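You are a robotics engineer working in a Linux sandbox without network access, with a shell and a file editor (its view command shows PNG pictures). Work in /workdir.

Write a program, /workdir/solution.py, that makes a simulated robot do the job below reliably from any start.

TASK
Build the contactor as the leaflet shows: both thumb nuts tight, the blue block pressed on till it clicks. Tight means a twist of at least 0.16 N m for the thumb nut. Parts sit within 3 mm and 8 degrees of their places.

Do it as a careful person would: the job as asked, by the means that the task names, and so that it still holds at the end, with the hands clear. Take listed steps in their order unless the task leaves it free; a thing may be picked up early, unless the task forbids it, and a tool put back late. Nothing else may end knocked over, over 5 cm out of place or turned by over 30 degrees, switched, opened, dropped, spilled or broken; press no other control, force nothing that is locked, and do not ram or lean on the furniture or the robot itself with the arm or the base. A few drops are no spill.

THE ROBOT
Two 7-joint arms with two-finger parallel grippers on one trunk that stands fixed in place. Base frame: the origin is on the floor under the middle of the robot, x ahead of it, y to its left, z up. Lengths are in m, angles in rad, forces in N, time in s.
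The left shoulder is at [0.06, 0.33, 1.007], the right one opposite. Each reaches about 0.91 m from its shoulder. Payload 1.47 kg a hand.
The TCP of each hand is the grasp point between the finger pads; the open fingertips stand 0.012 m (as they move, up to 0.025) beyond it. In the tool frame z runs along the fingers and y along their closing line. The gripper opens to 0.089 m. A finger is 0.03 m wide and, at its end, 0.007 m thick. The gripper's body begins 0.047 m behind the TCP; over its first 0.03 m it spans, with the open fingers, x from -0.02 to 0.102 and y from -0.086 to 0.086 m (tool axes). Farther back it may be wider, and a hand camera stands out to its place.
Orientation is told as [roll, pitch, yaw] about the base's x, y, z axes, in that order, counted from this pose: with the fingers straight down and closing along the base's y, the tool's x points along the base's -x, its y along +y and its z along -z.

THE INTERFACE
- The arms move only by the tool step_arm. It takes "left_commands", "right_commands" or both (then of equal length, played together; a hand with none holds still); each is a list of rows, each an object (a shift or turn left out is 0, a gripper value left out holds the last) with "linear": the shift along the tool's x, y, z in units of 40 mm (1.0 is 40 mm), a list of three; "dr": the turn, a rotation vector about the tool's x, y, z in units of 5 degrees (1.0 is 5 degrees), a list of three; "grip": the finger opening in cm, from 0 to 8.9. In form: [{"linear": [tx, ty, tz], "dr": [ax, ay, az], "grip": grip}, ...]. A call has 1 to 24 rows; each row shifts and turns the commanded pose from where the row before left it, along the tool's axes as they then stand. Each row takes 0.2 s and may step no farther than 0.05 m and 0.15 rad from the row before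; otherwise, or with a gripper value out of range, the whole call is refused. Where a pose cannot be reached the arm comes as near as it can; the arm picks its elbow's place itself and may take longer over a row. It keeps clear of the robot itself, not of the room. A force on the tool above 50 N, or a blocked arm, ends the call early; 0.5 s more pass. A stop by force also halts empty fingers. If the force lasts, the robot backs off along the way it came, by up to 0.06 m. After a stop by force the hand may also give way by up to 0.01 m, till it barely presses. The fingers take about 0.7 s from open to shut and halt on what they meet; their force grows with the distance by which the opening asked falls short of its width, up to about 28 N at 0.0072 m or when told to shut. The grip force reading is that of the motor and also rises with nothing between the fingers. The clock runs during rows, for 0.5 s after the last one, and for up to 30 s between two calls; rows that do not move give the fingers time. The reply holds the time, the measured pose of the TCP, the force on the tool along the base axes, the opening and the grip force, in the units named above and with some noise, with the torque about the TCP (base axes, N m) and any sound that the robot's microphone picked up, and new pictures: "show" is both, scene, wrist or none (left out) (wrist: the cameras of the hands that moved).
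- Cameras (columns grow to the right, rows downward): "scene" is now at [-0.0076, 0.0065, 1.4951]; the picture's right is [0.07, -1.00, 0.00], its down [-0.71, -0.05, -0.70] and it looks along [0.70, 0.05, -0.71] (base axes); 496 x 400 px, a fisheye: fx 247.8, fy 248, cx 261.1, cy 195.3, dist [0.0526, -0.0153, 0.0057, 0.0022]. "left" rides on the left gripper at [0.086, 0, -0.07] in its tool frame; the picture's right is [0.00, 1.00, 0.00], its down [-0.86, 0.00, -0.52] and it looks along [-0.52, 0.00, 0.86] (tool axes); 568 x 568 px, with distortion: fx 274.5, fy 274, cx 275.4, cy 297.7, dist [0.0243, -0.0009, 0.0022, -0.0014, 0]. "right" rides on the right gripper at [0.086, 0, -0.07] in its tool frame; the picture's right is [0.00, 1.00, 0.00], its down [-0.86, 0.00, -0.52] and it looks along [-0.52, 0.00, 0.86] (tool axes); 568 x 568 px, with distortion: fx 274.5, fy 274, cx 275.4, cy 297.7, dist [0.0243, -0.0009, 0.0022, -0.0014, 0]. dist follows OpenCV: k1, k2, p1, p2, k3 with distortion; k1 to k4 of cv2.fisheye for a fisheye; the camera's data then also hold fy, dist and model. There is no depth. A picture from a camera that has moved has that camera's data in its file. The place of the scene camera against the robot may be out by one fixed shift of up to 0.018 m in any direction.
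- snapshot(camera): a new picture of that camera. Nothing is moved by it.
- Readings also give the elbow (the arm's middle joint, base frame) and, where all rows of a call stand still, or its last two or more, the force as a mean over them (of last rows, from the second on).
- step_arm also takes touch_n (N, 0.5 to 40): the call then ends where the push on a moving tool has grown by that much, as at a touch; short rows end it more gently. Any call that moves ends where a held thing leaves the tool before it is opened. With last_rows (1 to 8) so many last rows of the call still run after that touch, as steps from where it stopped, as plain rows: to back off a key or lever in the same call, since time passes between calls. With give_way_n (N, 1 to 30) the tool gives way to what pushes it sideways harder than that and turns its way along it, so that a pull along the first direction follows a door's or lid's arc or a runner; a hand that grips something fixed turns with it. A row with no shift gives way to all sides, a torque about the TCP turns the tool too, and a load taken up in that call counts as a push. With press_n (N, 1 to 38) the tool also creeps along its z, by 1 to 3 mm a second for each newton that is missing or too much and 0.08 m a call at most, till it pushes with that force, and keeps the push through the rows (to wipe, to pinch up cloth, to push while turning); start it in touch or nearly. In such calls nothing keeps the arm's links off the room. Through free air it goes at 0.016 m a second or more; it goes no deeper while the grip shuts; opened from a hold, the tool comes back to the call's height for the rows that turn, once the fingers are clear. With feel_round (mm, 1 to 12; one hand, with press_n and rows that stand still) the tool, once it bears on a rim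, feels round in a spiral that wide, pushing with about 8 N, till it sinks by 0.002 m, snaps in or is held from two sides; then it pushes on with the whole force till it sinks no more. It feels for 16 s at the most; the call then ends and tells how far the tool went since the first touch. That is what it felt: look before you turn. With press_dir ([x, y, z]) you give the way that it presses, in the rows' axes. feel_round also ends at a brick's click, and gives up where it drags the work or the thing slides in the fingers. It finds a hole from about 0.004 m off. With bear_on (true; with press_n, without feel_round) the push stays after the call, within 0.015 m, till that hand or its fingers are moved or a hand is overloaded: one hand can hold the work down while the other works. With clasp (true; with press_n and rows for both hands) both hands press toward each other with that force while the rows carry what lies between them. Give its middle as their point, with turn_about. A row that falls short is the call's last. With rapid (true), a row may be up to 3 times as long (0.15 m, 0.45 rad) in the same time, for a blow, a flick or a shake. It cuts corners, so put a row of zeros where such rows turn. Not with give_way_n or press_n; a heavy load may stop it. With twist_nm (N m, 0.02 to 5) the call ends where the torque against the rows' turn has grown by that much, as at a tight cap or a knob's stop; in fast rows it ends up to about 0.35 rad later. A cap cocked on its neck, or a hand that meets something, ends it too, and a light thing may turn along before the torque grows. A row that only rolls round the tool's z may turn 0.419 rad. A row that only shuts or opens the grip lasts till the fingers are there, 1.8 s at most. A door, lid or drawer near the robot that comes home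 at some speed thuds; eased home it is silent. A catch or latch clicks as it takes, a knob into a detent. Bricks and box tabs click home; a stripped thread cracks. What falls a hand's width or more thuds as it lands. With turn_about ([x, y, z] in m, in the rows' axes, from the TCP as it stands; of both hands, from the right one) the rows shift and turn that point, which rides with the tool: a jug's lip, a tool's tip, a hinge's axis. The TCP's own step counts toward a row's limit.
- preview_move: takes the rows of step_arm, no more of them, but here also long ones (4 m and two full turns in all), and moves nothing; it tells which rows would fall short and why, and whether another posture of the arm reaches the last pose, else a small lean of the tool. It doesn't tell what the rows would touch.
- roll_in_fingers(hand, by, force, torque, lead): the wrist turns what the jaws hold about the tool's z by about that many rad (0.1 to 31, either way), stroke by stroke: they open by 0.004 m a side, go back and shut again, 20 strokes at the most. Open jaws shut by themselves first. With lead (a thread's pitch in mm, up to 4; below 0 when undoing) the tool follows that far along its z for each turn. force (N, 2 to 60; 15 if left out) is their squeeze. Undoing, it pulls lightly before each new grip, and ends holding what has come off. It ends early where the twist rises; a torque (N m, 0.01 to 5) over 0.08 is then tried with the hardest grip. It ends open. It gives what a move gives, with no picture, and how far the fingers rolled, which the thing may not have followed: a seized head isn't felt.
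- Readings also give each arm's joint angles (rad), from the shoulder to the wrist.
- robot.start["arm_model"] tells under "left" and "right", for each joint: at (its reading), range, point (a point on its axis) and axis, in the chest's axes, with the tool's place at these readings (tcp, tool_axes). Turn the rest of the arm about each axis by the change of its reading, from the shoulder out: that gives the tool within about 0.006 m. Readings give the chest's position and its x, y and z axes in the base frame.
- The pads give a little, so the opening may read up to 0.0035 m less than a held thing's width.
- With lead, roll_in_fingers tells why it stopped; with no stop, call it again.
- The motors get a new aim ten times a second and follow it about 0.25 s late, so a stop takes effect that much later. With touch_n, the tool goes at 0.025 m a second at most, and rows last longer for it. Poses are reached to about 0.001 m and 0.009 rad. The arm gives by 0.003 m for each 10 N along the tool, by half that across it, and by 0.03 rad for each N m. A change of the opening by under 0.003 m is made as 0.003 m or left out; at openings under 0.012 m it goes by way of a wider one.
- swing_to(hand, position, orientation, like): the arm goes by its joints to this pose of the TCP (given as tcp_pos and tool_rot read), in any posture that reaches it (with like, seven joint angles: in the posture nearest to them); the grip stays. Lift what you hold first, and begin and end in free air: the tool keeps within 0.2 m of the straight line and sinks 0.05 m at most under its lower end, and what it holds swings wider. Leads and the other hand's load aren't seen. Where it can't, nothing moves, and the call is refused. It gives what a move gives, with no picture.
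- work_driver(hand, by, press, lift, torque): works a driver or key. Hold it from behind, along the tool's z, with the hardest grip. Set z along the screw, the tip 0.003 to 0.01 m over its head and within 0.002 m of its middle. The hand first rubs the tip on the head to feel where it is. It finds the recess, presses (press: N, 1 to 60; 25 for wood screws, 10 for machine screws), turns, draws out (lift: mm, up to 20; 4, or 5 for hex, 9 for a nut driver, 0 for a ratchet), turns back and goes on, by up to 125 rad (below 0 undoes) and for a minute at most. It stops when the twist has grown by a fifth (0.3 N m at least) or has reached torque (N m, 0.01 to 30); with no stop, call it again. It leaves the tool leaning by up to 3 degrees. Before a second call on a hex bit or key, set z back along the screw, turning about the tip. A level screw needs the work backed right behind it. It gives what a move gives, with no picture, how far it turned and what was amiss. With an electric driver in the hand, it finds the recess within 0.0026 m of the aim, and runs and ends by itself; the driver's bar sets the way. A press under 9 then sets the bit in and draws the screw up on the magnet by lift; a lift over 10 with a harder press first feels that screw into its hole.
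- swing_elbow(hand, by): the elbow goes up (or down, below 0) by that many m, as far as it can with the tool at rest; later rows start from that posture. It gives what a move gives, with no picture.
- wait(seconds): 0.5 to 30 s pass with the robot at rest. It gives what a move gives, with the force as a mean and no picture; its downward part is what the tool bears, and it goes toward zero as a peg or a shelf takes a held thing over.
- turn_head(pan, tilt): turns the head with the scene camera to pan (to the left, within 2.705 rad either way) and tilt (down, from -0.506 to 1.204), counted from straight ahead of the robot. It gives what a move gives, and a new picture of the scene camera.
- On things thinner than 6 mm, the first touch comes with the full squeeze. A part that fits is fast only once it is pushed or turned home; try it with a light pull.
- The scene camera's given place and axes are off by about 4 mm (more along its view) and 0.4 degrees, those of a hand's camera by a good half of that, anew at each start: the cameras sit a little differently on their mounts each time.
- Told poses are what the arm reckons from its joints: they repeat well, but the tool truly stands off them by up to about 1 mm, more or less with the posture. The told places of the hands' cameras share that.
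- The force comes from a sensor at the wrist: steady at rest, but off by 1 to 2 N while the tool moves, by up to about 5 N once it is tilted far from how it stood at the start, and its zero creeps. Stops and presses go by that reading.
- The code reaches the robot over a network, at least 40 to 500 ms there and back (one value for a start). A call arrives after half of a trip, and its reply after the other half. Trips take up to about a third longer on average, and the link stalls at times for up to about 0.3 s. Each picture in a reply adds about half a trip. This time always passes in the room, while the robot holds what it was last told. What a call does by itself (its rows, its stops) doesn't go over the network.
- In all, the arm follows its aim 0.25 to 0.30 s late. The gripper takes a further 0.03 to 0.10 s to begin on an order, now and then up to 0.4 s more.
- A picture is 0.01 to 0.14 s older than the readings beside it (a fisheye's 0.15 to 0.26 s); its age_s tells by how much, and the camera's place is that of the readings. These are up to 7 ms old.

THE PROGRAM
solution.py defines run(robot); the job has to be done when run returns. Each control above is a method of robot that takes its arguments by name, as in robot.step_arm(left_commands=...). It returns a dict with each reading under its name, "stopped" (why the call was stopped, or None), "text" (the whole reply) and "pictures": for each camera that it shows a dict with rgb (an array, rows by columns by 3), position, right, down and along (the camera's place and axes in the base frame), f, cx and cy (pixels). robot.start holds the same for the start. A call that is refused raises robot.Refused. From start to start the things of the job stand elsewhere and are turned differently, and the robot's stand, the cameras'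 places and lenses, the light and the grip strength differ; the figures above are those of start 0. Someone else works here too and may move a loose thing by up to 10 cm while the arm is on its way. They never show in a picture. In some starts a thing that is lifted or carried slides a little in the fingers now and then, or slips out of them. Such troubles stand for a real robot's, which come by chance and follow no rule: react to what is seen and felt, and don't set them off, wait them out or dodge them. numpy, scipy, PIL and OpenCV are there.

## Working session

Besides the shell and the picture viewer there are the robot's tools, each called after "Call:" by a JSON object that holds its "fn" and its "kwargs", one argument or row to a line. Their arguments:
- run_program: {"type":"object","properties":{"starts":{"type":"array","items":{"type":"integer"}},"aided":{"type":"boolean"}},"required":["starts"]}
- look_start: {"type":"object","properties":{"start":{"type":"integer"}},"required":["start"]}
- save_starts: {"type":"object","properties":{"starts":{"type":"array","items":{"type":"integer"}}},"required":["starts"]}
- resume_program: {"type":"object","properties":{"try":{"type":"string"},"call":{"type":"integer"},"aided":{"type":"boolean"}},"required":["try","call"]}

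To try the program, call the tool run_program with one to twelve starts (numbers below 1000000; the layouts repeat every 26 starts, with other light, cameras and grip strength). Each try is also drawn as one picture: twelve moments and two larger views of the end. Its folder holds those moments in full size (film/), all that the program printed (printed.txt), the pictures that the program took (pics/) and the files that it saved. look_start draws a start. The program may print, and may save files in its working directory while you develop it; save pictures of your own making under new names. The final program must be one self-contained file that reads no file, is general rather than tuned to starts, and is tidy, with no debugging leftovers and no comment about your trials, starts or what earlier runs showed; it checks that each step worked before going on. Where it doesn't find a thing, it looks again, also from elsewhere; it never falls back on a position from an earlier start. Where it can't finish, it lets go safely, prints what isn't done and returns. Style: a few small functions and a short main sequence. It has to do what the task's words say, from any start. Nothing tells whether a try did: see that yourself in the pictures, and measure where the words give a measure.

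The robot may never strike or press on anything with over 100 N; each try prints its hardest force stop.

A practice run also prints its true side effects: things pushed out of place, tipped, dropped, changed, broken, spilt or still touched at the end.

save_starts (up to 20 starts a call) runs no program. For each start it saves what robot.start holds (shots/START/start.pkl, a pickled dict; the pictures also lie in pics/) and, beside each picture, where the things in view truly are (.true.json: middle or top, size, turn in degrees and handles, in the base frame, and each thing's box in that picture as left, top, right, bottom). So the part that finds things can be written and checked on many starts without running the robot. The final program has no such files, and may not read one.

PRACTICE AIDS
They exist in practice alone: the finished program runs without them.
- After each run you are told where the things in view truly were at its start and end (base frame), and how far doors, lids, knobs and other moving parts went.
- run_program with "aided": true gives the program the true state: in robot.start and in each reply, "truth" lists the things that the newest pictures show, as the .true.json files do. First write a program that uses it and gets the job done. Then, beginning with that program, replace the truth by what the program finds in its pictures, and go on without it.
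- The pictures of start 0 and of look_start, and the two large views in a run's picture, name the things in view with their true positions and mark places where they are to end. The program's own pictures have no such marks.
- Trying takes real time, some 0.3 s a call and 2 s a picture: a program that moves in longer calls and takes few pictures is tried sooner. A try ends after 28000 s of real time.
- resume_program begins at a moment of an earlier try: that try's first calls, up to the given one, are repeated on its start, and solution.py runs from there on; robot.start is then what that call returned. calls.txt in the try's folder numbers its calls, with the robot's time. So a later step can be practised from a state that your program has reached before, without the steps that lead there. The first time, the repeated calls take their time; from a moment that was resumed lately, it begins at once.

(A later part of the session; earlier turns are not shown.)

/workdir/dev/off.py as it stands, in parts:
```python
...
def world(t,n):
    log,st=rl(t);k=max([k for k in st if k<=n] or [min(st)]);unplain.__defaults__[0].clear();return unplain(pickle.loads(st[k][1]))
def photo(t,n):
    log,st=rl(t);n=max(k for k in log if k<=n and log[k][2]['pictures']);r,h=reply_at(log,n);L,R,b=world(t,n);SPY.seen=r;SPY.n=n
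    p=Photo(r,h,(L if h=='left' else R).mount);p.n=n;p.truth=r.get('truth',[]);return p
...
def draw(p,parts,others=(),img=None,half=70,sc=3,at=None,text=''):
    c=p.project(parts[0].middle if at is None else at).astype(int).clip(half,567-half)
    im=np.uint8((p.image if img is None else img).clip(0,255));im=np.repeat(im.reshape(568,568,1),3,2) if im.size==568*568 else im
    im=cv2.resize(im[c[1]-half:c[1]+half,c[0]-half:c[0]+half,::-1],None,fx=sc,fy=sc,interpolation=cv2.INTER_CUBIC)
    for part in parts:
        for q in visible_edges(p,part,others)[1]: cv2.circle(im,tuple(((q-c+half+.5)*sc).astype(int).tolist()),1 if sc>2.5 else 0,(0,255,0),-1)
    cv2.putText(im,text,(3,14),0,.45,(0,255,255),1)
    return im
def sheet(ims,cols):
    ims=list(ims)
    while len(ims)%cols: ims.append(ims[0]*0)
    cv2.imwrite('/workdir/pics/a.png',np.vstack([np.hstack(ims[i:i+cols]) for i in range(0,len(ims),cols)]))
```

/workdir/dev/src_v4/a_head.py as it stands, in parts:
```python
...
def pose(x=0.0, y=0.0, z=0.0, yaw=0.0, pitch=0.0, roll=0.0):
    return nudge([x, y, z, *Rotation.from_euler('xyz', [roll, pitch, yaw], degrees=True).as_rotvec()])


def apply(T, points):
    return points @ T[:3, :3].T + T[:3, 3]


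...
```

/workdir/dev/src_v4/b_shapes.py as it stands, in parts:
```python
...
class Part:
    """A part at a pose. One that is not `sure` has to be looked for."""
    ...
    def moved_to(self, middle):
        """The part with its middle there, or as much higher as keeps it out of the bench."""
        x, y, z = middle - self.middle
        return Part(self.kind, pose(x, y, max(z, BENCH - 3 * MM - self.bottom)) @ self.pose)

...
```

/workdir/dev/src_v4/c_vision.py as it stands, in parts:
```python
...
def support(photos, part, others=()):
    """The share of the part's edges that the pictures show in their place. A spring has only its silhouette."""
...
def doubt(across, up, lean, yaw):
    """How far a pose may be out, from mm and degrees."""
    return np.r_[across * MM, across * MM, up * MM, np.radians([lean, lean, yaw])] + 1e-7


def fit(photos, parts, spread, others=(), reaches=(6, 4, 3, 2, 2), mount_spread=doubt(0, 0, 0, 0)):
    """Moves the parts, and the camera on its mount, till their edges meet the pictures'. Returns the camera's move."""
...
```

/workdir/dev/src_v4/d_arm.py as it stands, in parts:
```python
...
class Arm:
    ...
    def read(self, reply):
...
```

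View /workdir/pics/a.png

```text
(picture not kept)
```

```bash
cd /workdir; export OMP_NUM_THREADS=1 OPENBLAS_NUM_THREADS=1; python - <<'E'
exec(open('/workdir/dev/off.py').read())
ims=[]
for t,n in (('025_start215',959),('024_start207',643),('024_start201',568)):
    p=photo(t,n);L,R,b=world(t,n);tr=[x for x in p.truth if x['name'].endswith('cover')][0]
    c=Part('cover',pose(yaw=tr['yaw'])).moved_to(np.array(tr['centre']));fit([p],[c],doubt(1,1,.3,.5),b.built)
    ims.append(draw(p,[c],b.built,half=200,sc=1.5,at=apply(p.camera,np.array([0,0,.1])),text='%.2f'%support([p],c,b.built)))
sheet(ims,3)
E
```

```text
(no output)
```

View /workdir/pics/a.png

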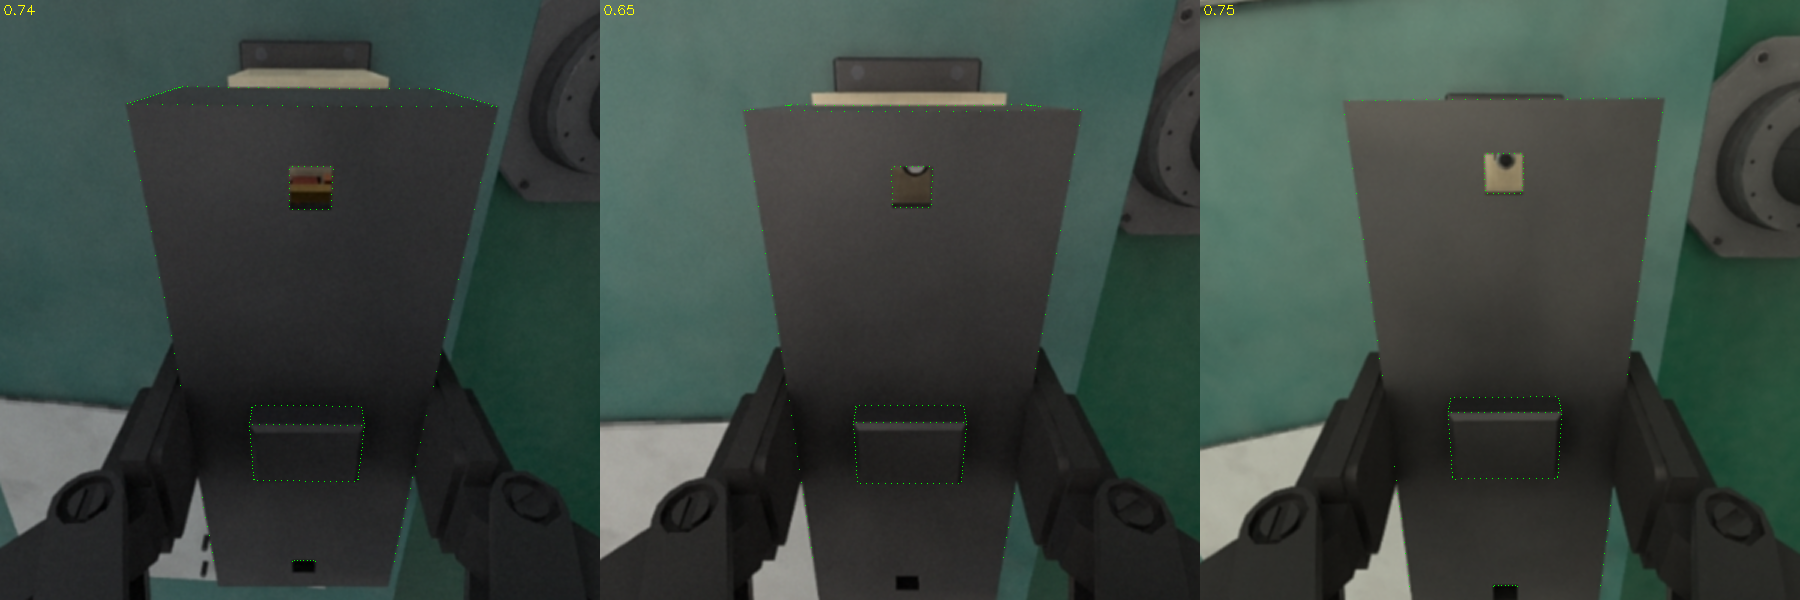

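```bash
cd /workdir; ls; wc -l src/*; cat src/a_head.py src/b_shapes.py
```

```text
dev
pics
runs
shots
solution.py
src
start0
   79 src/a_head.py
  207 src/b_shapes.py
  232 src/c_vision.py
  137 src/d_arm.py
  186 src/e_bench.py
  181 src/f_handling.py
  197 src/g_building.py
 1219 total
"""Builds the contactor: every part is found and checked by fitting its model to the hand cameras' pictures."""
import collections
import contextlib
import functools
import itertools

import cv2
import numpy as np
from numpy.linalg import inv, norm
from scipy.ndimage import map_coordinates
from scipy.spatial import ConvexHull, cKDTree
from scipy.spatial.transform import Rotation

MM = 0.001
SIDES = (-1, 1)
BENCH, MAT = 0.74, 0.748  # heights
LEAFLET = 0.92  # how far ahead it stands, out of reach


class Trouble(Exception):
    """A step that did not work."""


def expect(condition, otherwise):
    if not condition:
        raise Trouble(otherwise)


def ranked(scored):
    """Pairs of (score, thing), the best first."""
    return sorted(scored, key=lambda pair: -pair[0])


def best(scored):
    return max(scored, key=lambda pair: pair[0], default=(0, None))


# ---------------------------------------------------------------- poses (4 x 4, angles in degrees)

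def nudge(twist):
    T = np.eye(4)
    T[:3, 3], T[:3, :3] = twist[:3], Rotation.from_rotvec(twist[3:]).as_matrix()
    return T


def twist_of(T):
    return np.r_[T[:3, 3], Rotation.from_matrix(T[:3, :3]).as_rotvec()]


def pose(x=0.0, y=0.0, z=0.0, yaw=0.0, pitch=0.0, roll=0.0):
    return nudge([x, y, z, *Rotation.from_euler('xyz', [roll, pitch, yaw], degrees=True).as_rotvec()])


def apply(T, points):
    return points @ T[:3, :3].T + T[:3, 3]


def raised(T, by):
    return pose(z=by) @ T


def at_height(T, z):
    return raised(T, z - T[2, 3])


def yaw_of(T, axis=0):
    return np.degrees(np.arctan2(T[1, axis], T[0, axis]))


def wrap(angle, period=360):
    return (angle + period / 2) % period - period / 2


def turned_in_place(T, twist):
    """T shifted along, and turned in its own place about, the base frame's axes."""
    origin = pose(*T[:3, 3])
    return origin @ nudge(twist) @ inv(origin) @ T


# ---------------------------------------------------------------- models (sizes in mm)

def box(length, width, z0, z1, x=0, y=0):
    return x, y, length / 2, width / 2, z0, z1, 0


def rod(diameter, z0, z1, x=0, y=0):
    return x, y, diameter / 2, diameter / 2, z0, z1, 1


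def hole(piece):
    """The marks that a hole of this size leaves at both of its ends."""
    return [(*piece[:4], z, z, piece[6]) for z in piece[4:6]]


def outline(x, y, a, b, z0, z1, is_rod):
    """Rows of (point, tangent, offset to a rod's flank, is a mark) along the edges of one piece."""
    def spaced(length):
        n = max(1, int(length / (0.8 * MM + length / 40)))
        return (np.arange(n)[:, None] + 0.5) / n

    def line(p, q, flank=0.0):
        d = np.subtract(q, p)
        s = spaced(norm(d))
        return np.c_[p + s * d, np.tile([*d / norm(d), flank, z0 == z1], (len(s), 1))]

    def ring(z):
        w = 2 * np.pi * spaced(2 * np.pi * a)
        c, s, zero = np.cos(w), np.sin(w), 0 * w
        return np.c_[x + a * c, y + a * s, z + zero, -s, c, zero, zero, zero + (z0 == z1)]

    corners = [(x - a, y - b), (x + a, y - b), (x + a, y + b), (x - a, y + b)]
    rows = []
    for z in sorted({z0, z1}):
        rows += [ring(z)] if is_rod else [line((*corners[i - 1], z), (*corners[i], z)) for i in range(4)]
    if z1 > z0:
        uprights = [((x, y), a), ((x, y), -a)] if is_rod else [(c, 0) for c in corners]
        rows += [line((*c, z0), (*c, z1), flank) for c, flank in uprights]
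    return np.vstack(rows)


class Shape:
    """A body of upright boxes and rods. A piece of no height is a mark (a hole, a stripe) on a face."""

    def __init__(self, *pieces):
        pieces = np.array(pieces, float) * ([MM] * 6 + [1])
        self.solids = pieces[pieces[:, 5] > pieces[:, 4]]
        self.hulls = [outline(*piece)[:, :3] for piece in self.solids]
        self.low, self.high = np.vstack(self.hulls).min(0), np.vstack(self.hulls).max(0)
        rows = np.vstack([outline(*piece) for piece in pieces])
        a = np.where(abs(rows[:, 5:6]) > 0.5, [1.0, 0, 0], [0, 0, 1.0])
        b = np.cross(rows[:, 3:6], a)
        quarters = sum(self.holds(rows[:, :3] + 0.1 * MM * (i * a + j * b)) * 1 for i in SIDES for j in SIDES)
        rows = rows[(quarters % 2 == 1) | rows[:, 6:].any(1)]
        self.points, self.tangents, self.flanks = rows[:, :3], rows[:, 3:6], rows[:, 6]

    def holds(self, points, grow=0.0):
        x, y, a, b, z0, z1, is_rod = self.solids.T
        u, v, z = (points[:, :1] - x) / (a + grow), (points[:, 1:2] - y) / (b + grow), points[:, 2:]
        across = np.where(is_rod, np.hypot(u, v), np.maximum(abs(u), abs(v)))
        return ((across < 1) & (z > z0 - grow) & (z < z1 + grow)).any(1)

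    def hides(self, eye, points, grow):
        x, y, a, b, z0, z1, is_rod = self.solids.T
        d = points - eye + 1e-12
        low = (np.c_[x - a, y - b, z0] - grow - eye) / d[:, None]
        high = (np.c_[x + a, y + b, z1] + grow - eye) / d[:, None]
        near, far = np.minimum(low, high).max(2), np.maximum(low, high).min(2)
        dx, dy, flat = x - eye[0], y - eye[1], (d[:, :2] ** 2).sum(1)[:, None]
        middle = (d[:, :1] * dx + d[:, 1:2] * dy) / flat
        half = np.sqrt(np.maximum(middle ** 2 - (dx ** 2 + dy ** 2 - (a + grow) ** 2) / flat, 0))
        near = np.where(is_rod, np.maximum(near, middle - half), near)
        far = np.where(is_rod, np.minimum(far, middle + half), far)
        return (np.maximum(near, 0) < np.minimum(far, 1)).any(1)

    def edge_points(self, eye):
        aside = np.cross(self.points - eye, [0, 0, 1])
        return self.points + aside * (self.flanks / (norm(aside, axis=1) + 1e-12))[:, None]


STUD, POLES, PEG = 62, (-34, 0, 34), 18.5
SHAPES = {
    'base': Shape(box(174.8, 65.5, 0, 6),
                  *[box(2.7, 24.8, 6, 22, s * 36) for s in SIDES],
                  *[box(22.65, 2.7, 6, 22, s * 23.33, t * 11.05) for s in SIDES for t in SIDES],
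                  *[rod(13.6, 6, 7.5, s * STUD) for s in SIDES], *[rod(5.8, 7.5, 127, s * STUD) for s in SIDES]),
    'pad': Shape(box(67, 17.8, 0, 7)),
    'core': Shape(box(68, 17.9, 0, 10.2), box(16, 17.9, 10.2, 35.8),
                  *[box(8, 17.9, 10.2, 35.8, s * 30) for s in SIDES],
                  *[box(2.1, 17.9, 35.8, 35.8, s * 30) for s in SIDES]),
    'coil': Shape(box(49.2, 46.2, 0, 2.3), box(49.2, 46.2, 21.5, 23.8), *hole(box(17.1, 19.1, 0, 23.8))),
    'spring': Shape(rod(13, 0, 44)),
    'pin': Shape(rod(6, 0, 20)),
    'carrier': Shape(box(140.8, 17.8, 4.3, 13.8), box(68, 16, 0, 4.3),
                     *[box(10, 10, 13.8, 38.6, x) for x in POLES], *[box(5, 5, 38.6, 51, x) for x in POLES],
                     *hole(rod(7.2, 4.3, 13.8, STUD)), *hole(rod(7.2, 4.3, 13.8, -STUD))),
    'housing': Shape(box(150.2, 58.2, 0, 72), *[box(11.7, 11.7, 72, 72, x) for x in POLES],
                     *[box(5.1, 6.1, 72, 79, x, s * PEG) for x in POLES for s in SIDES],
                     *[box(7.3, 7.3, 72, 72, s * STUD) for s in SIDES]),
    'terminal': Shape(box(14, 18, 0, 10, 0, -2.5), box(14, 17.5, 0, 2.5, 0, 15.25), *hole(box(5.7, 6.7, 0, 10)),
                      rod(6.6, 11, 11, 0, -7.5), *hole(rod(5.8, 0, 2.5, 0, 17))),
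    'bridge': Shape(box(14.1, 32, 0, 9), *hole(box(5.7, 5.7, 0, 9))),
    'cover': Shape(box(149.7, 57.9, 4.5, 36), box(20, 26, 36, 41.8), *[box(3, 57.9, 0, 4.5, s * 73.35) for s in SIDES],
                   *[box(7.4, 7.4, 36, 36, s * STUD) for s in SIDES]),
    'nut': Shape(rod(22.8, 0, 14), *hole(rod(6.3, 0, 14))),
    'block': Shape(box(43.8, 45.8, 0, 23.4), box(43.8, 19.4, 23.4, 30.7), box(8.2, 8.2, 32.6, 32.6), box(21, 27, 0, 0),
                   *[rod(6.8, 25, 25, s * 11, t * 16.5) for s in SIDES for t in SIDES]),
}
# The ranges of Photo.tones by which each part is first picked out.
DARK = dict(red=(-0.15, 0.15), yellow=(-0.12, 0.12), bright=(-9, 0.0))
COLOURS = {
    'base': DARK,
    'pad': dict(red=(0.6, 9), yellow=(-0.2, 0.25)),
    'core': dict(red=(-0.15, 0.5), yellow=(-0.12, 0.4), busy=(0.11, 9)),
    'coil': dict(red=(-0.05, 0.4), yellow=(0.045, 9)),
    'spring': dict(red=(-0.3, 0.1), yellow=(-0.08, 0.15), bright=(-0.5, 9), busy=(0.11, 9)),
    'carrier': dict(red=(0.45, 9), yellow=(-0.2, 0.25)),
    'housing': dict(red=(-0.05, 0.25), yellow=(0.07, 0.4)),
    'terminal': dict(red=(0.3, 9), yellow=(0.22, 9)),
    'bridge': dict(red=(0, 0.35), yellow=(0.4, 9)),
    'cover': DARK,
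    'nut': dict(red=(-0.1, 0.1), yellow=(-0.05, 0.2), bright=(0.5, 9), busy=(0.11, 9)),
    'block': dict(red=(-9, -0.1), yellow=(-9, -0.22)),
    'iron': dict(DARK, bright=(-9, 0.22)),
    'shaded iron': dict(DARK, bright=(-9, 0.08)),
    'steel': dict(red=(-0.15, 0.15), yellow=(-0.1, 0.2), bright=(0.2, 9)),
}
# Grey parts stand out in other ways, by how they lie and on what.
LOOKS = {kind: [kind] for kind in SHAPES} | dict(core=['core', 'iron', 'shaded iron', 'cover'], nut=['nut', 'steel', 'spring'])
SYMMETRY = dict.fromkeys(SHAPES, 180) | {'terminal': 360, 'spring': 1, 'nut': 1}
# How far from upright a part is looked for. Some are the same upside down.
STEEPEST = dict.fromkeys(SHAPES, 180) | dict(base=0, housing=90, cover=90, pad=90, coil=90, spring=90, bridge=90, nut=90)


class Part:
    """A part at a pose. One that is not `sure` has to be looked for."""

    def __init__(self, kind, place, sure=True):
        self.kind, self.shape, self.pose, self.sure = kind, SHAPES[kind], place, sure

    @property
    def middle(self):
        return apply(self.pose, (self.shape.low + self.shape.high) / 2)

    @property
    def points(self):
        return apply(self.pose, self.shape.points)

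    @property
    def bottom(self):
        return self.points[:, 2].min()

    @property
    def top(self):
        return self.points[:, 2].max()

    @property
    def upright(self):
        return self.pose[2, 2] > 0.9999

    @property
    def fallen(self):
        return self.pose[2, 2] < 0.7

    @property
    def lie(self):
        """The heading of a fallen part's top or, if it is upside down, of its front."""
        return yaw_of(self.pose, 2 if self.pose[2, 2] > -0.7 else 1)

    @property
    def righting(self):
        """The quarter turn that brings a fallen part nearer to upright."""
        return pose(yaw=self.lie, pitch=-90) @ pose(yaw=-self.lie)

    def moved_to(self, middle):
        """The part with its middle there, or as much higher as keeps it out of the bench."""
        x, y, z = middle - self.middle
        return Part(self.kind, pose(x, y, max(z, BENCH - 3 * MM - self.bottom)) @ self.pose)

    def levelled(self):
        """The part laid flat on its nearest face."""
        i = abs(self.pose[2, :3]).argmax()
        turn = Rotation.align_vectors([[0, 0, np.sign(self.pose[2, i])]], [self.pose[:3, i]])[0]
        return Part(self.kind, nudge([0, 0, 0, *turn.as_rotvec()]) @ self.pose).moved_to(self.middle)

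    def alike(self):
        """The poses in which the part looks as it does now."""
        return [self.pose @ pose(yaw=yaw) for yaw in range(0, 360, max(SYMMETRY[self.kind], 30))]


def fingertip(gap):
    """How far the fingertips stand beyond the TCP at this opening."""
    return np.sqrt(0.055 ** 2 - (gap / 2 - 0.009) ** 2) - 0.030


@functools.lru_cache(None)
def gripper(gap_mm):
    tip, y = fingertip(gap_mm * MM) / MM, gap_mm / 2
    return Shape(box(58, max(gap_mm, 16) + 84, -150, -46, 5),
                 *[box(32, 7, tip - 40, tip + 0.5, 0, s * (y + 3.5)) for s in SIDES],
                 *[box(22, 12, tip - 46, tip - 10, 0, s * (y + 9)) for s in SIDES],
                 *[box(30, 38, tip - 70, tip - 34, 0, s * (y + 21)) for s in SIDES])


CAMERA_AND_WRIST = Shape(box(26, 30, -90, -61, 86), box(72, 30, -135, -75, 76), box(30, 60, -128, -76, -49), box(84, 100, -260, -90))
```

```bash
cd /workdir; cat src/c_vision.py
```

```text
# ---------------------------------------------------------------- seeing

def tool_pose(reply, side):
    turn = Rotation.from_euler('xyz', reply[side + '_tool_rot']).as_rotvec()
    return nudge([*reply[side + '_tcp_pos'], *turn]) @ pose(pitch=180)


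class Photo:
    """A hand camera's picture. `mount` corrects the camera's told place."""

    def __init__(self, reply, side, mount):
        picture = reply['pictures'][side]
        axes = Rotation.from_matrix(np.array([picture['right'], picture['down'], picture['along']]).T)
        self.camera = nudge([*picture['position'], *axes.as_rotvec()]) @ mount
        self.focal, self.centre = np.array([picture['f'], picture['fy']]), np.array([picture['cx'], picture['cy']])
        self.dist = np.array(picture['dist'], float)
        self.image = cv2.GaussianBlur(np.asarray(picture['rgb'], np.float32), (0, 0), 0.6)
        self.hand = gripper(round(reply[side + '_finger_gap'] / MM)), tool_pose(reply, side)

    def project(self, points):
        k1, k2, p1, p2, k3 = self.dist
        q = apply(inv(self.camera), points)
        x, y = np.moveaxis(q[..., :2] / np.maximum(q[..., 2:], MM), -1, 0)
        r = np.minimum(x * x + y * y, 4)
        k = 1 + r * (k1 + r * (k2 + r * k3)) + 2 * (p1 * y + p2 * x).clip(-0.1, 0.1)
        return np.stack([x * k + p2 * r, y * k + p1 * r], -1) * self.focal + self.centre

    def hit(self, pixel, height):
        """Where the ray through a pixel meets that height."""
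        flat = cv2.undistortPoints(((pixel - self.centre) / self.focal).reshape(-1, 1, 2), np.eye(3), self.dist)[:, 0]
        rays, eye = np.c_[flat, np.ones(len(flat))] @ self.camera[:3, :3].T, self.camera[:3, 3]
        return (eye + rays * (height - eye[2]) / rays[:, 2:]).reshape(*np.shape(pixel)[:-1], 3)

    def silhouette(self, shape, place):
        mask = np.zeros(self.image.shape[:2], np.uint8)
        for hull in shape.hulls:
            corners = np.int32(self.project(apply(place, hull)) * 8)
            cv2.fillConvexPoly(mask, cv2.convexHull(corners), 1, shift=3)
        return mask

    def tones(self):
        """Log colour ratios against the picture's greys, log brightness against the bench, and fine contrast."""
        logs = np.log(self.image + 8)
        red, yellow, bright = logs[..., 0] - logs[..., 1], logs[..., 1] - logs[..., 2], logs[..., 1].copy()
        grey = (abs(red) < 0.16) & (abs(yellow) < 0.16) & (abs(self.image.max(2) - 160) < 90)
        if grey.any():
            red, yellow = red - np.median(red[grey]), yellow - np.median(yellow[grey])
        bench = (red < -0.25) & (abs(yellow) < 0.15)
        bright -= np.median(bright[bench] if bench.any() else bright)
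        disc = cv2.getStructuringElement(cv2.MORPH_ELLIPSE, (9, 9))
        busy = cv2.morphologyEx(bright, cv2.MORPH_CLOSE, disc) - cv2.morphologyEx(bright, cv2.MORPH_OPEN, disc)
        busy = cv2.GaussianBlur(cv2.morphologyEx(busy, cv2.MORPH_CLOSE, disc).clip(0.05, 0.22), (0, 0), 1)
        return dict(red=red, yellow=yellow, bright=bright, busy=busy)

    def mask(self, kind, known=()):
        """Where the picture has the colour of this kind of part, but for the hand and the known parts."""
        match = np.all([(low < self.tones[k]) & (self.tones[k] < high) for k, (low, high) in COLOURS[kind].items()], axis=0)
        taken = np.max([self.silhouette(*self.hand)] + [self.silhouette(part.shape, part.pose) for part in known], axis=0)
        return cv2.morphologyEx(np.uint8(match), cv2.MORPH_CLOSE, np.ones((3, 3))) & ~cv2.dilate(taken, np.ones((7, 7)))


def cover(photo, mask, part, reach=2):
    """How well the part's silhouette covers the mask when shifted by up to `reach` pixels, and that shift."""
    shadow = photo.silhouette(part.shape, part.pose)
    x, y, w, h = cv2.boundingRect(shadow)
    if not w:
        return 0, 0
    area = np.pad(mask, reach + 4)[y:y + h + 8 + 2 * reach, x:x + w + 8 + 2 * reach]
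    match = cv2.matchTemplate(area, np.pad(shadow[y:y + h, x:x + w], 4), cv2.TM_CCOEFF_NORMED)
    return max(match.max(), 0), np.argwhere(match > match.max() - 0.01).mean(0)[::-1] - reach


def align(masks, part, reach, level=True):
    """Shifts the part (keeping its height, if `level`) onto each photo's mask, and tells how well it covers them."""
    A, b, middle = np.diag([1e-3, 1e-3, 1e4 if level else 1e-3]), np.zeros(3), part.middle
    for photo, mask in masks.items():
        score, shift = cover(photo, mask, part, reach)
        point = photo.hit(photo.project(middle) + shift, middle[2])
        ray = point - photo.camera[:3, 3]
        across = score ** 2 * (np.eye(3) - np.outer(ray, ray) / (ray @ ray))
        A, b = A + across, b + across @ (point - middle)
    part.pose = pose(*np.linalg.solve(A, b)) @ part.pose
    return np.mean([cover(photo, mask, part)[0] for photo, mask in masks.items()])


def hidden(photo, points, others):
    bodies = [photo.hand] + [(other.shape, other.pose) for other in others]
    return np.any([body.hides(apply(inv(place), photo.camera[:3, 3]), apply(inv(place), points), 0.5 * MM)
                   for body, place in bodies], axis=0)


def visible_edges(photo, part, others):
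    """The part's edge points that this picture can show apart: base frame, pixels and normals."""
    eye, shape = photo.camera[:3, 3], part.shape
    local = shape.edge_points(apply(inv(part.pose), eye))
    points = apply(part.pose, local)
    pixels = photo.project(points)
    along = photo.project(apply(part.pose, local + MM * shape.tangents)) - pixels
    normals = along[:, ::-1] * [1, -1] / (norm(along, axis=1, keepdims=True) + 1e-9)
    i = np.flatnonzero(((pixels > 6) & (pixels < len(photo.image) - 7)).all(1) & (norm(along, axis=1) > 0.25))
    i = i[~shape.hides(apply(inv(part.pose), eye), local[i], -0.1 * MM)]
    i = i[~hidden(photo, points[i], [p for p in others if p is not part and norm((p.pose - part.pose)[:2, 3]) < 0.2])]
    apart = pixels[i][None] - pixels[i][:, None]
    across = abs((apart * normals[i][:, None]).sum(2))
    parallel = abs(normals[i] @ normals[i].T) > 0.985
    i = i[~(parallel & (norm(apart, axis=2) < 6) & (across > 0.6) & (across < 2.8)).any(1)]
    return points[i], pixels[i], normals[i]


def edge_offsets(image, pixels, normals, reach):
    """How far along each normal the picture's nearest strong edge lies, and how strong it is."""
    s = np.arange(-reach - 1, reach + 1.01, 0.5)
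    beside = np.array([-1.0, 0, 1])[:, None] * (normals[:, ::-1] * [-1, 1])[:, None, None]
    grid = np.moveaxis(pixels[:, None, None] + s[:, None, None] * normals[:, None, None] + beside, -1, 0)[::-1]
    profile = np.stack([map_coordinates(layer, grid, order=1, mode='nearest').mean(2) for layer in np.moveaxis(image, 2, 0)], -1)
    slope = norm(profile[:, 2:] - profile[:, :-2], axis=2)
    before, here, after, s = slope[:, :-2], slope[:, 1:-1], slope[:, 2:], s[2:-2]
    score = np.where((here >= before) & (here > after), here * np.exp(-(s / reach) ** 2), 0)
    k = np.arange(len(pixels)), score.argmax(1)
    offset = s[k[1]] + 0.25 * (after[k] - before[k]) / np.maximum(2 * here[k] - before[k] - after[k], 1e-6)
    return np.where(score[k] > 0, offset, 0), np.where(score[k] > 0, here[k], 0)


def match_edges(photo, part, others, reach):
    points, pixels, normals = visible_edges(photo, part, others)
    return (points, pixels, normals, *edge_offsets(photo.image, pixels, normals, reach))


def support(photos, part, others=()):
    """The share of the part's edges that the pictures show in their place. A spring has only its silhouette."""
    if part.kind == 'spring':
        return np.mean([cover(photo, photo.mask(part.kind), part)[0] for photo in photos]) - 0.05
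    matches = [match_edges(photo, part, others, 2.5)[3:] for photo in photos]
    found = np.concatenate([(abs(offset) < 1.2) & (strength > 5) for offset, strength in matches])
    return float(found.sum() / max(len(found), 15))


def doubt(across, up, lean, yaw):
    """How far a pose may be out, from mm and degrees."""
    return np.r_[across * MM, across * MM, up * MM, np.radians([lean, lean, yaw])] + 1e-7


def fit(photos, parts, spread, others=(), reaches=(6, 4, 3, 2, 2), mount_spread=doubt(0, 0, 0, 0)):
    """Moves the parts, and the camera on its mount, till their edges meet the pictures'. Returns the camera's move."""
    stiffness = np.r_[np.tile(spread, len(parts)), mount_spread] ** -2.0
    moved, mount = np.zeros(len(stiffness)), np.eye(4)
    probes = [nudge(twist) for twist in np.eye(6) * 1e-6]
    for reach in reaches:
        A, b = np.diag(stiffness), -stiffness * moved
        for photo, (k, part) in itertools.product(photos, enumerate(parts)):
            points, pixels, normals, offset, strength = match_edges(photo, part, others, reach)
            weight = (np.minimum(strength / 15, 1) * np.maximum(1 - (offset / reach / 0.8) ** 2, 0)) ** 2
            origin = pose(*part.pose[:3, 3])
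            moves = [origin @ p @ inv(origin) for p in probes] + [photo.camera @ inv(photo.camera @ p) for p in probes]
            J = ((photo.project(np.array([apply(m, points) for m in moves])) - pixels) * normals).sum(2) * 1e6
            columns = np.r_[6 * k:6 * k + 6, -6:0]
            A[np.ix_(columns, columns)] += J * weight @ J.T
            b[columns] += J @ (weight * offset)
        step = np.linalg.solve(A, b)
        moved += step
        mount = mount @ nudge(step[-6:])
        for k, part in enumerate(parts):
            part.pose = turned_in_place(part.pose, step[6 * k:6 * k + 6])
        for photo in photos:
            photo.camera = photo.camera @ nudge(step[-6:])
    return mount


def blobs(photo, mask, kind):
    """The middle and half the size of each patch of the mask that is on the bench and large enough for such a part."""
    sizes = np.sort(SHAPES[kind].high - SHAPES[kind].low)
    _, _, stats, centres = cv2.connectedComponentsWithStats(cv2.morphologyEx(mask, cv2.MORPH_OPEN, np.ones((4, 4))))
    for (_, _, w, h, area), pixel in zip(stats[1:], centres[1:]):
        x, y, z = photo.hit(pixel, MAT)
        scale = photo.focal[0] / apply(inv(photo.camera), np.array([x, y, z]))[2]
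        if 0.48 < x < 1 and abs(y) < 0.62 and area > 0.3 * sizes[0] * sizes[2] * scale ** 2:
            yield pixel, min(max(w, h) // 2, 40)


def mat_outline(photo, known):
    """The sides of the mat in the picture, as rows (a, b, c) for which a x + b y + c is the distance outside."""
    mask = cv2.morphologyEx(photo.mask('steel', known), cv2.MORPH_OPEN, np.ones((5, 5)))
    patches = [photo.hit(c[:, 0], MAT)[:, :2] for c in cv2.findContours(mask, cv2.RETR_EXTERNAL, cv2.CHAIN_APPROX_NONE)[0]
               if cv2.pointPolygonTest(cv2.convexHull(c), photo.centre, True) > -40]
    expect(patches, 'the mat was not found')
    return ConvexHull(cv2.boxPoints(cv2.minAreaRect(np.float32(np.vstack(patches))))).equations


def try_out(masks, guesses, reach, standing, others):
    """The likeness and the part that come of each of the better guesses. Lying flat is likelier than leaning."""
    def fitted(part, spread, reaches, prior):
        if part.kind != 'spring':
            fit(list(masks), [part], spread, others, reaches)
        colour = np.mean([cover(photo, mask, part)[0] for photo, mask in masks.items()])
        return prior * colour * support(list(masks), part, others), part

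    covering = ranked((align(masks, part, reach, standing), part) for part in guesses)
    covering = [part for colour, part in covering if colour > 0.45 and part.bottom > BENCH - 0.015]
    if standing:
        return [fitted(part, doubt(5, 0, 0, 10), (6, 4, 3, 2, 2), 1) for part in covering[:4]]
    shortlist = covering[:18] + [part for part in covering[18:] if part.upright][:2]
    scored = ranked(fitted(part, doubt(5, 5, 12, 10), (12, 9, 6, 4, 3, 2)[2 * (reach < 30):], 0.8) for part in shortlist)
    return scored + [fitted(part.levelled(), doubt(3, 3, 0, 5), (4, 3, 2), 1) for _, part in scored[:8]]


def spot_standing(photo, kind, level, known):
    """Parts of this kind that stand upright at that height, each with its likeness, leaving out what is known."""
    mask = photo.mask(kind, known)
    turned = [Part(kind, pose(z=level, yaw=yaw)) for yaw in range(0, SYMMETRY[kind], 5)]
    for pixel, reach in blobs(photo, mask, kind):
        guesses = [part.moved_to(photo.hit(pixel, part.middle[2])) for part in turned]
        yield best(try_out({photo: mask}, guesses, reach, True, known))


def spot_lying(masks, kind, others):
    """The same for parts that lie anyhow and at any height, from the masks of pictures taken at several places."""
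    spins = range(0, SYMMETRY[kind], 45)
    turned = [Part(kind, pose(yaw=yaw, pitch=pitch) @ pose(yaw=spin)) for pitch in range(0, STEEPEST[kind] + 1, 45)
              for yaw, spin in (itertools.product(range(0, 360, 15), spins) if pitch % 180 else
                                itertools.product(range(0, SYMMETRY[kind], 8), [0]))]
    for lead in list(masks)[:2 if kind == 'spring' else 1]:  # a spring is easily missed end on
        for pixel, reach in blobs(lead, masks[lead], kind):
            ray = np.array([lead.hit(pixel, z) for z in np.arange(BENCH, CLEAR, 3 * MM)])
            blurred = {photo: cv2.GaussianBlur(np.float32(mask), (0, 0), reach / 3 + 1) for photo, mask in masks.items()}
            votes = sum(map_coordinates(mask, photo.project(ray).T[::-1], order=1) for photo, mask in blurred.items())
            middle = ray[np.argmax(votes >= 0.9 * votes.max())]
            showing = {photo: masks[photo] for photo in masks if not hidden(photo, middle[None] + [0, 0, 0.01], others)[0]}
            if len(showing) > 1 and norm(middle[:2] - lead.camera[:2, 3]) < 0.19:
                yield from try_out(showing, [part.moved_to(middle) for part in turned], reach, False, others)
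```

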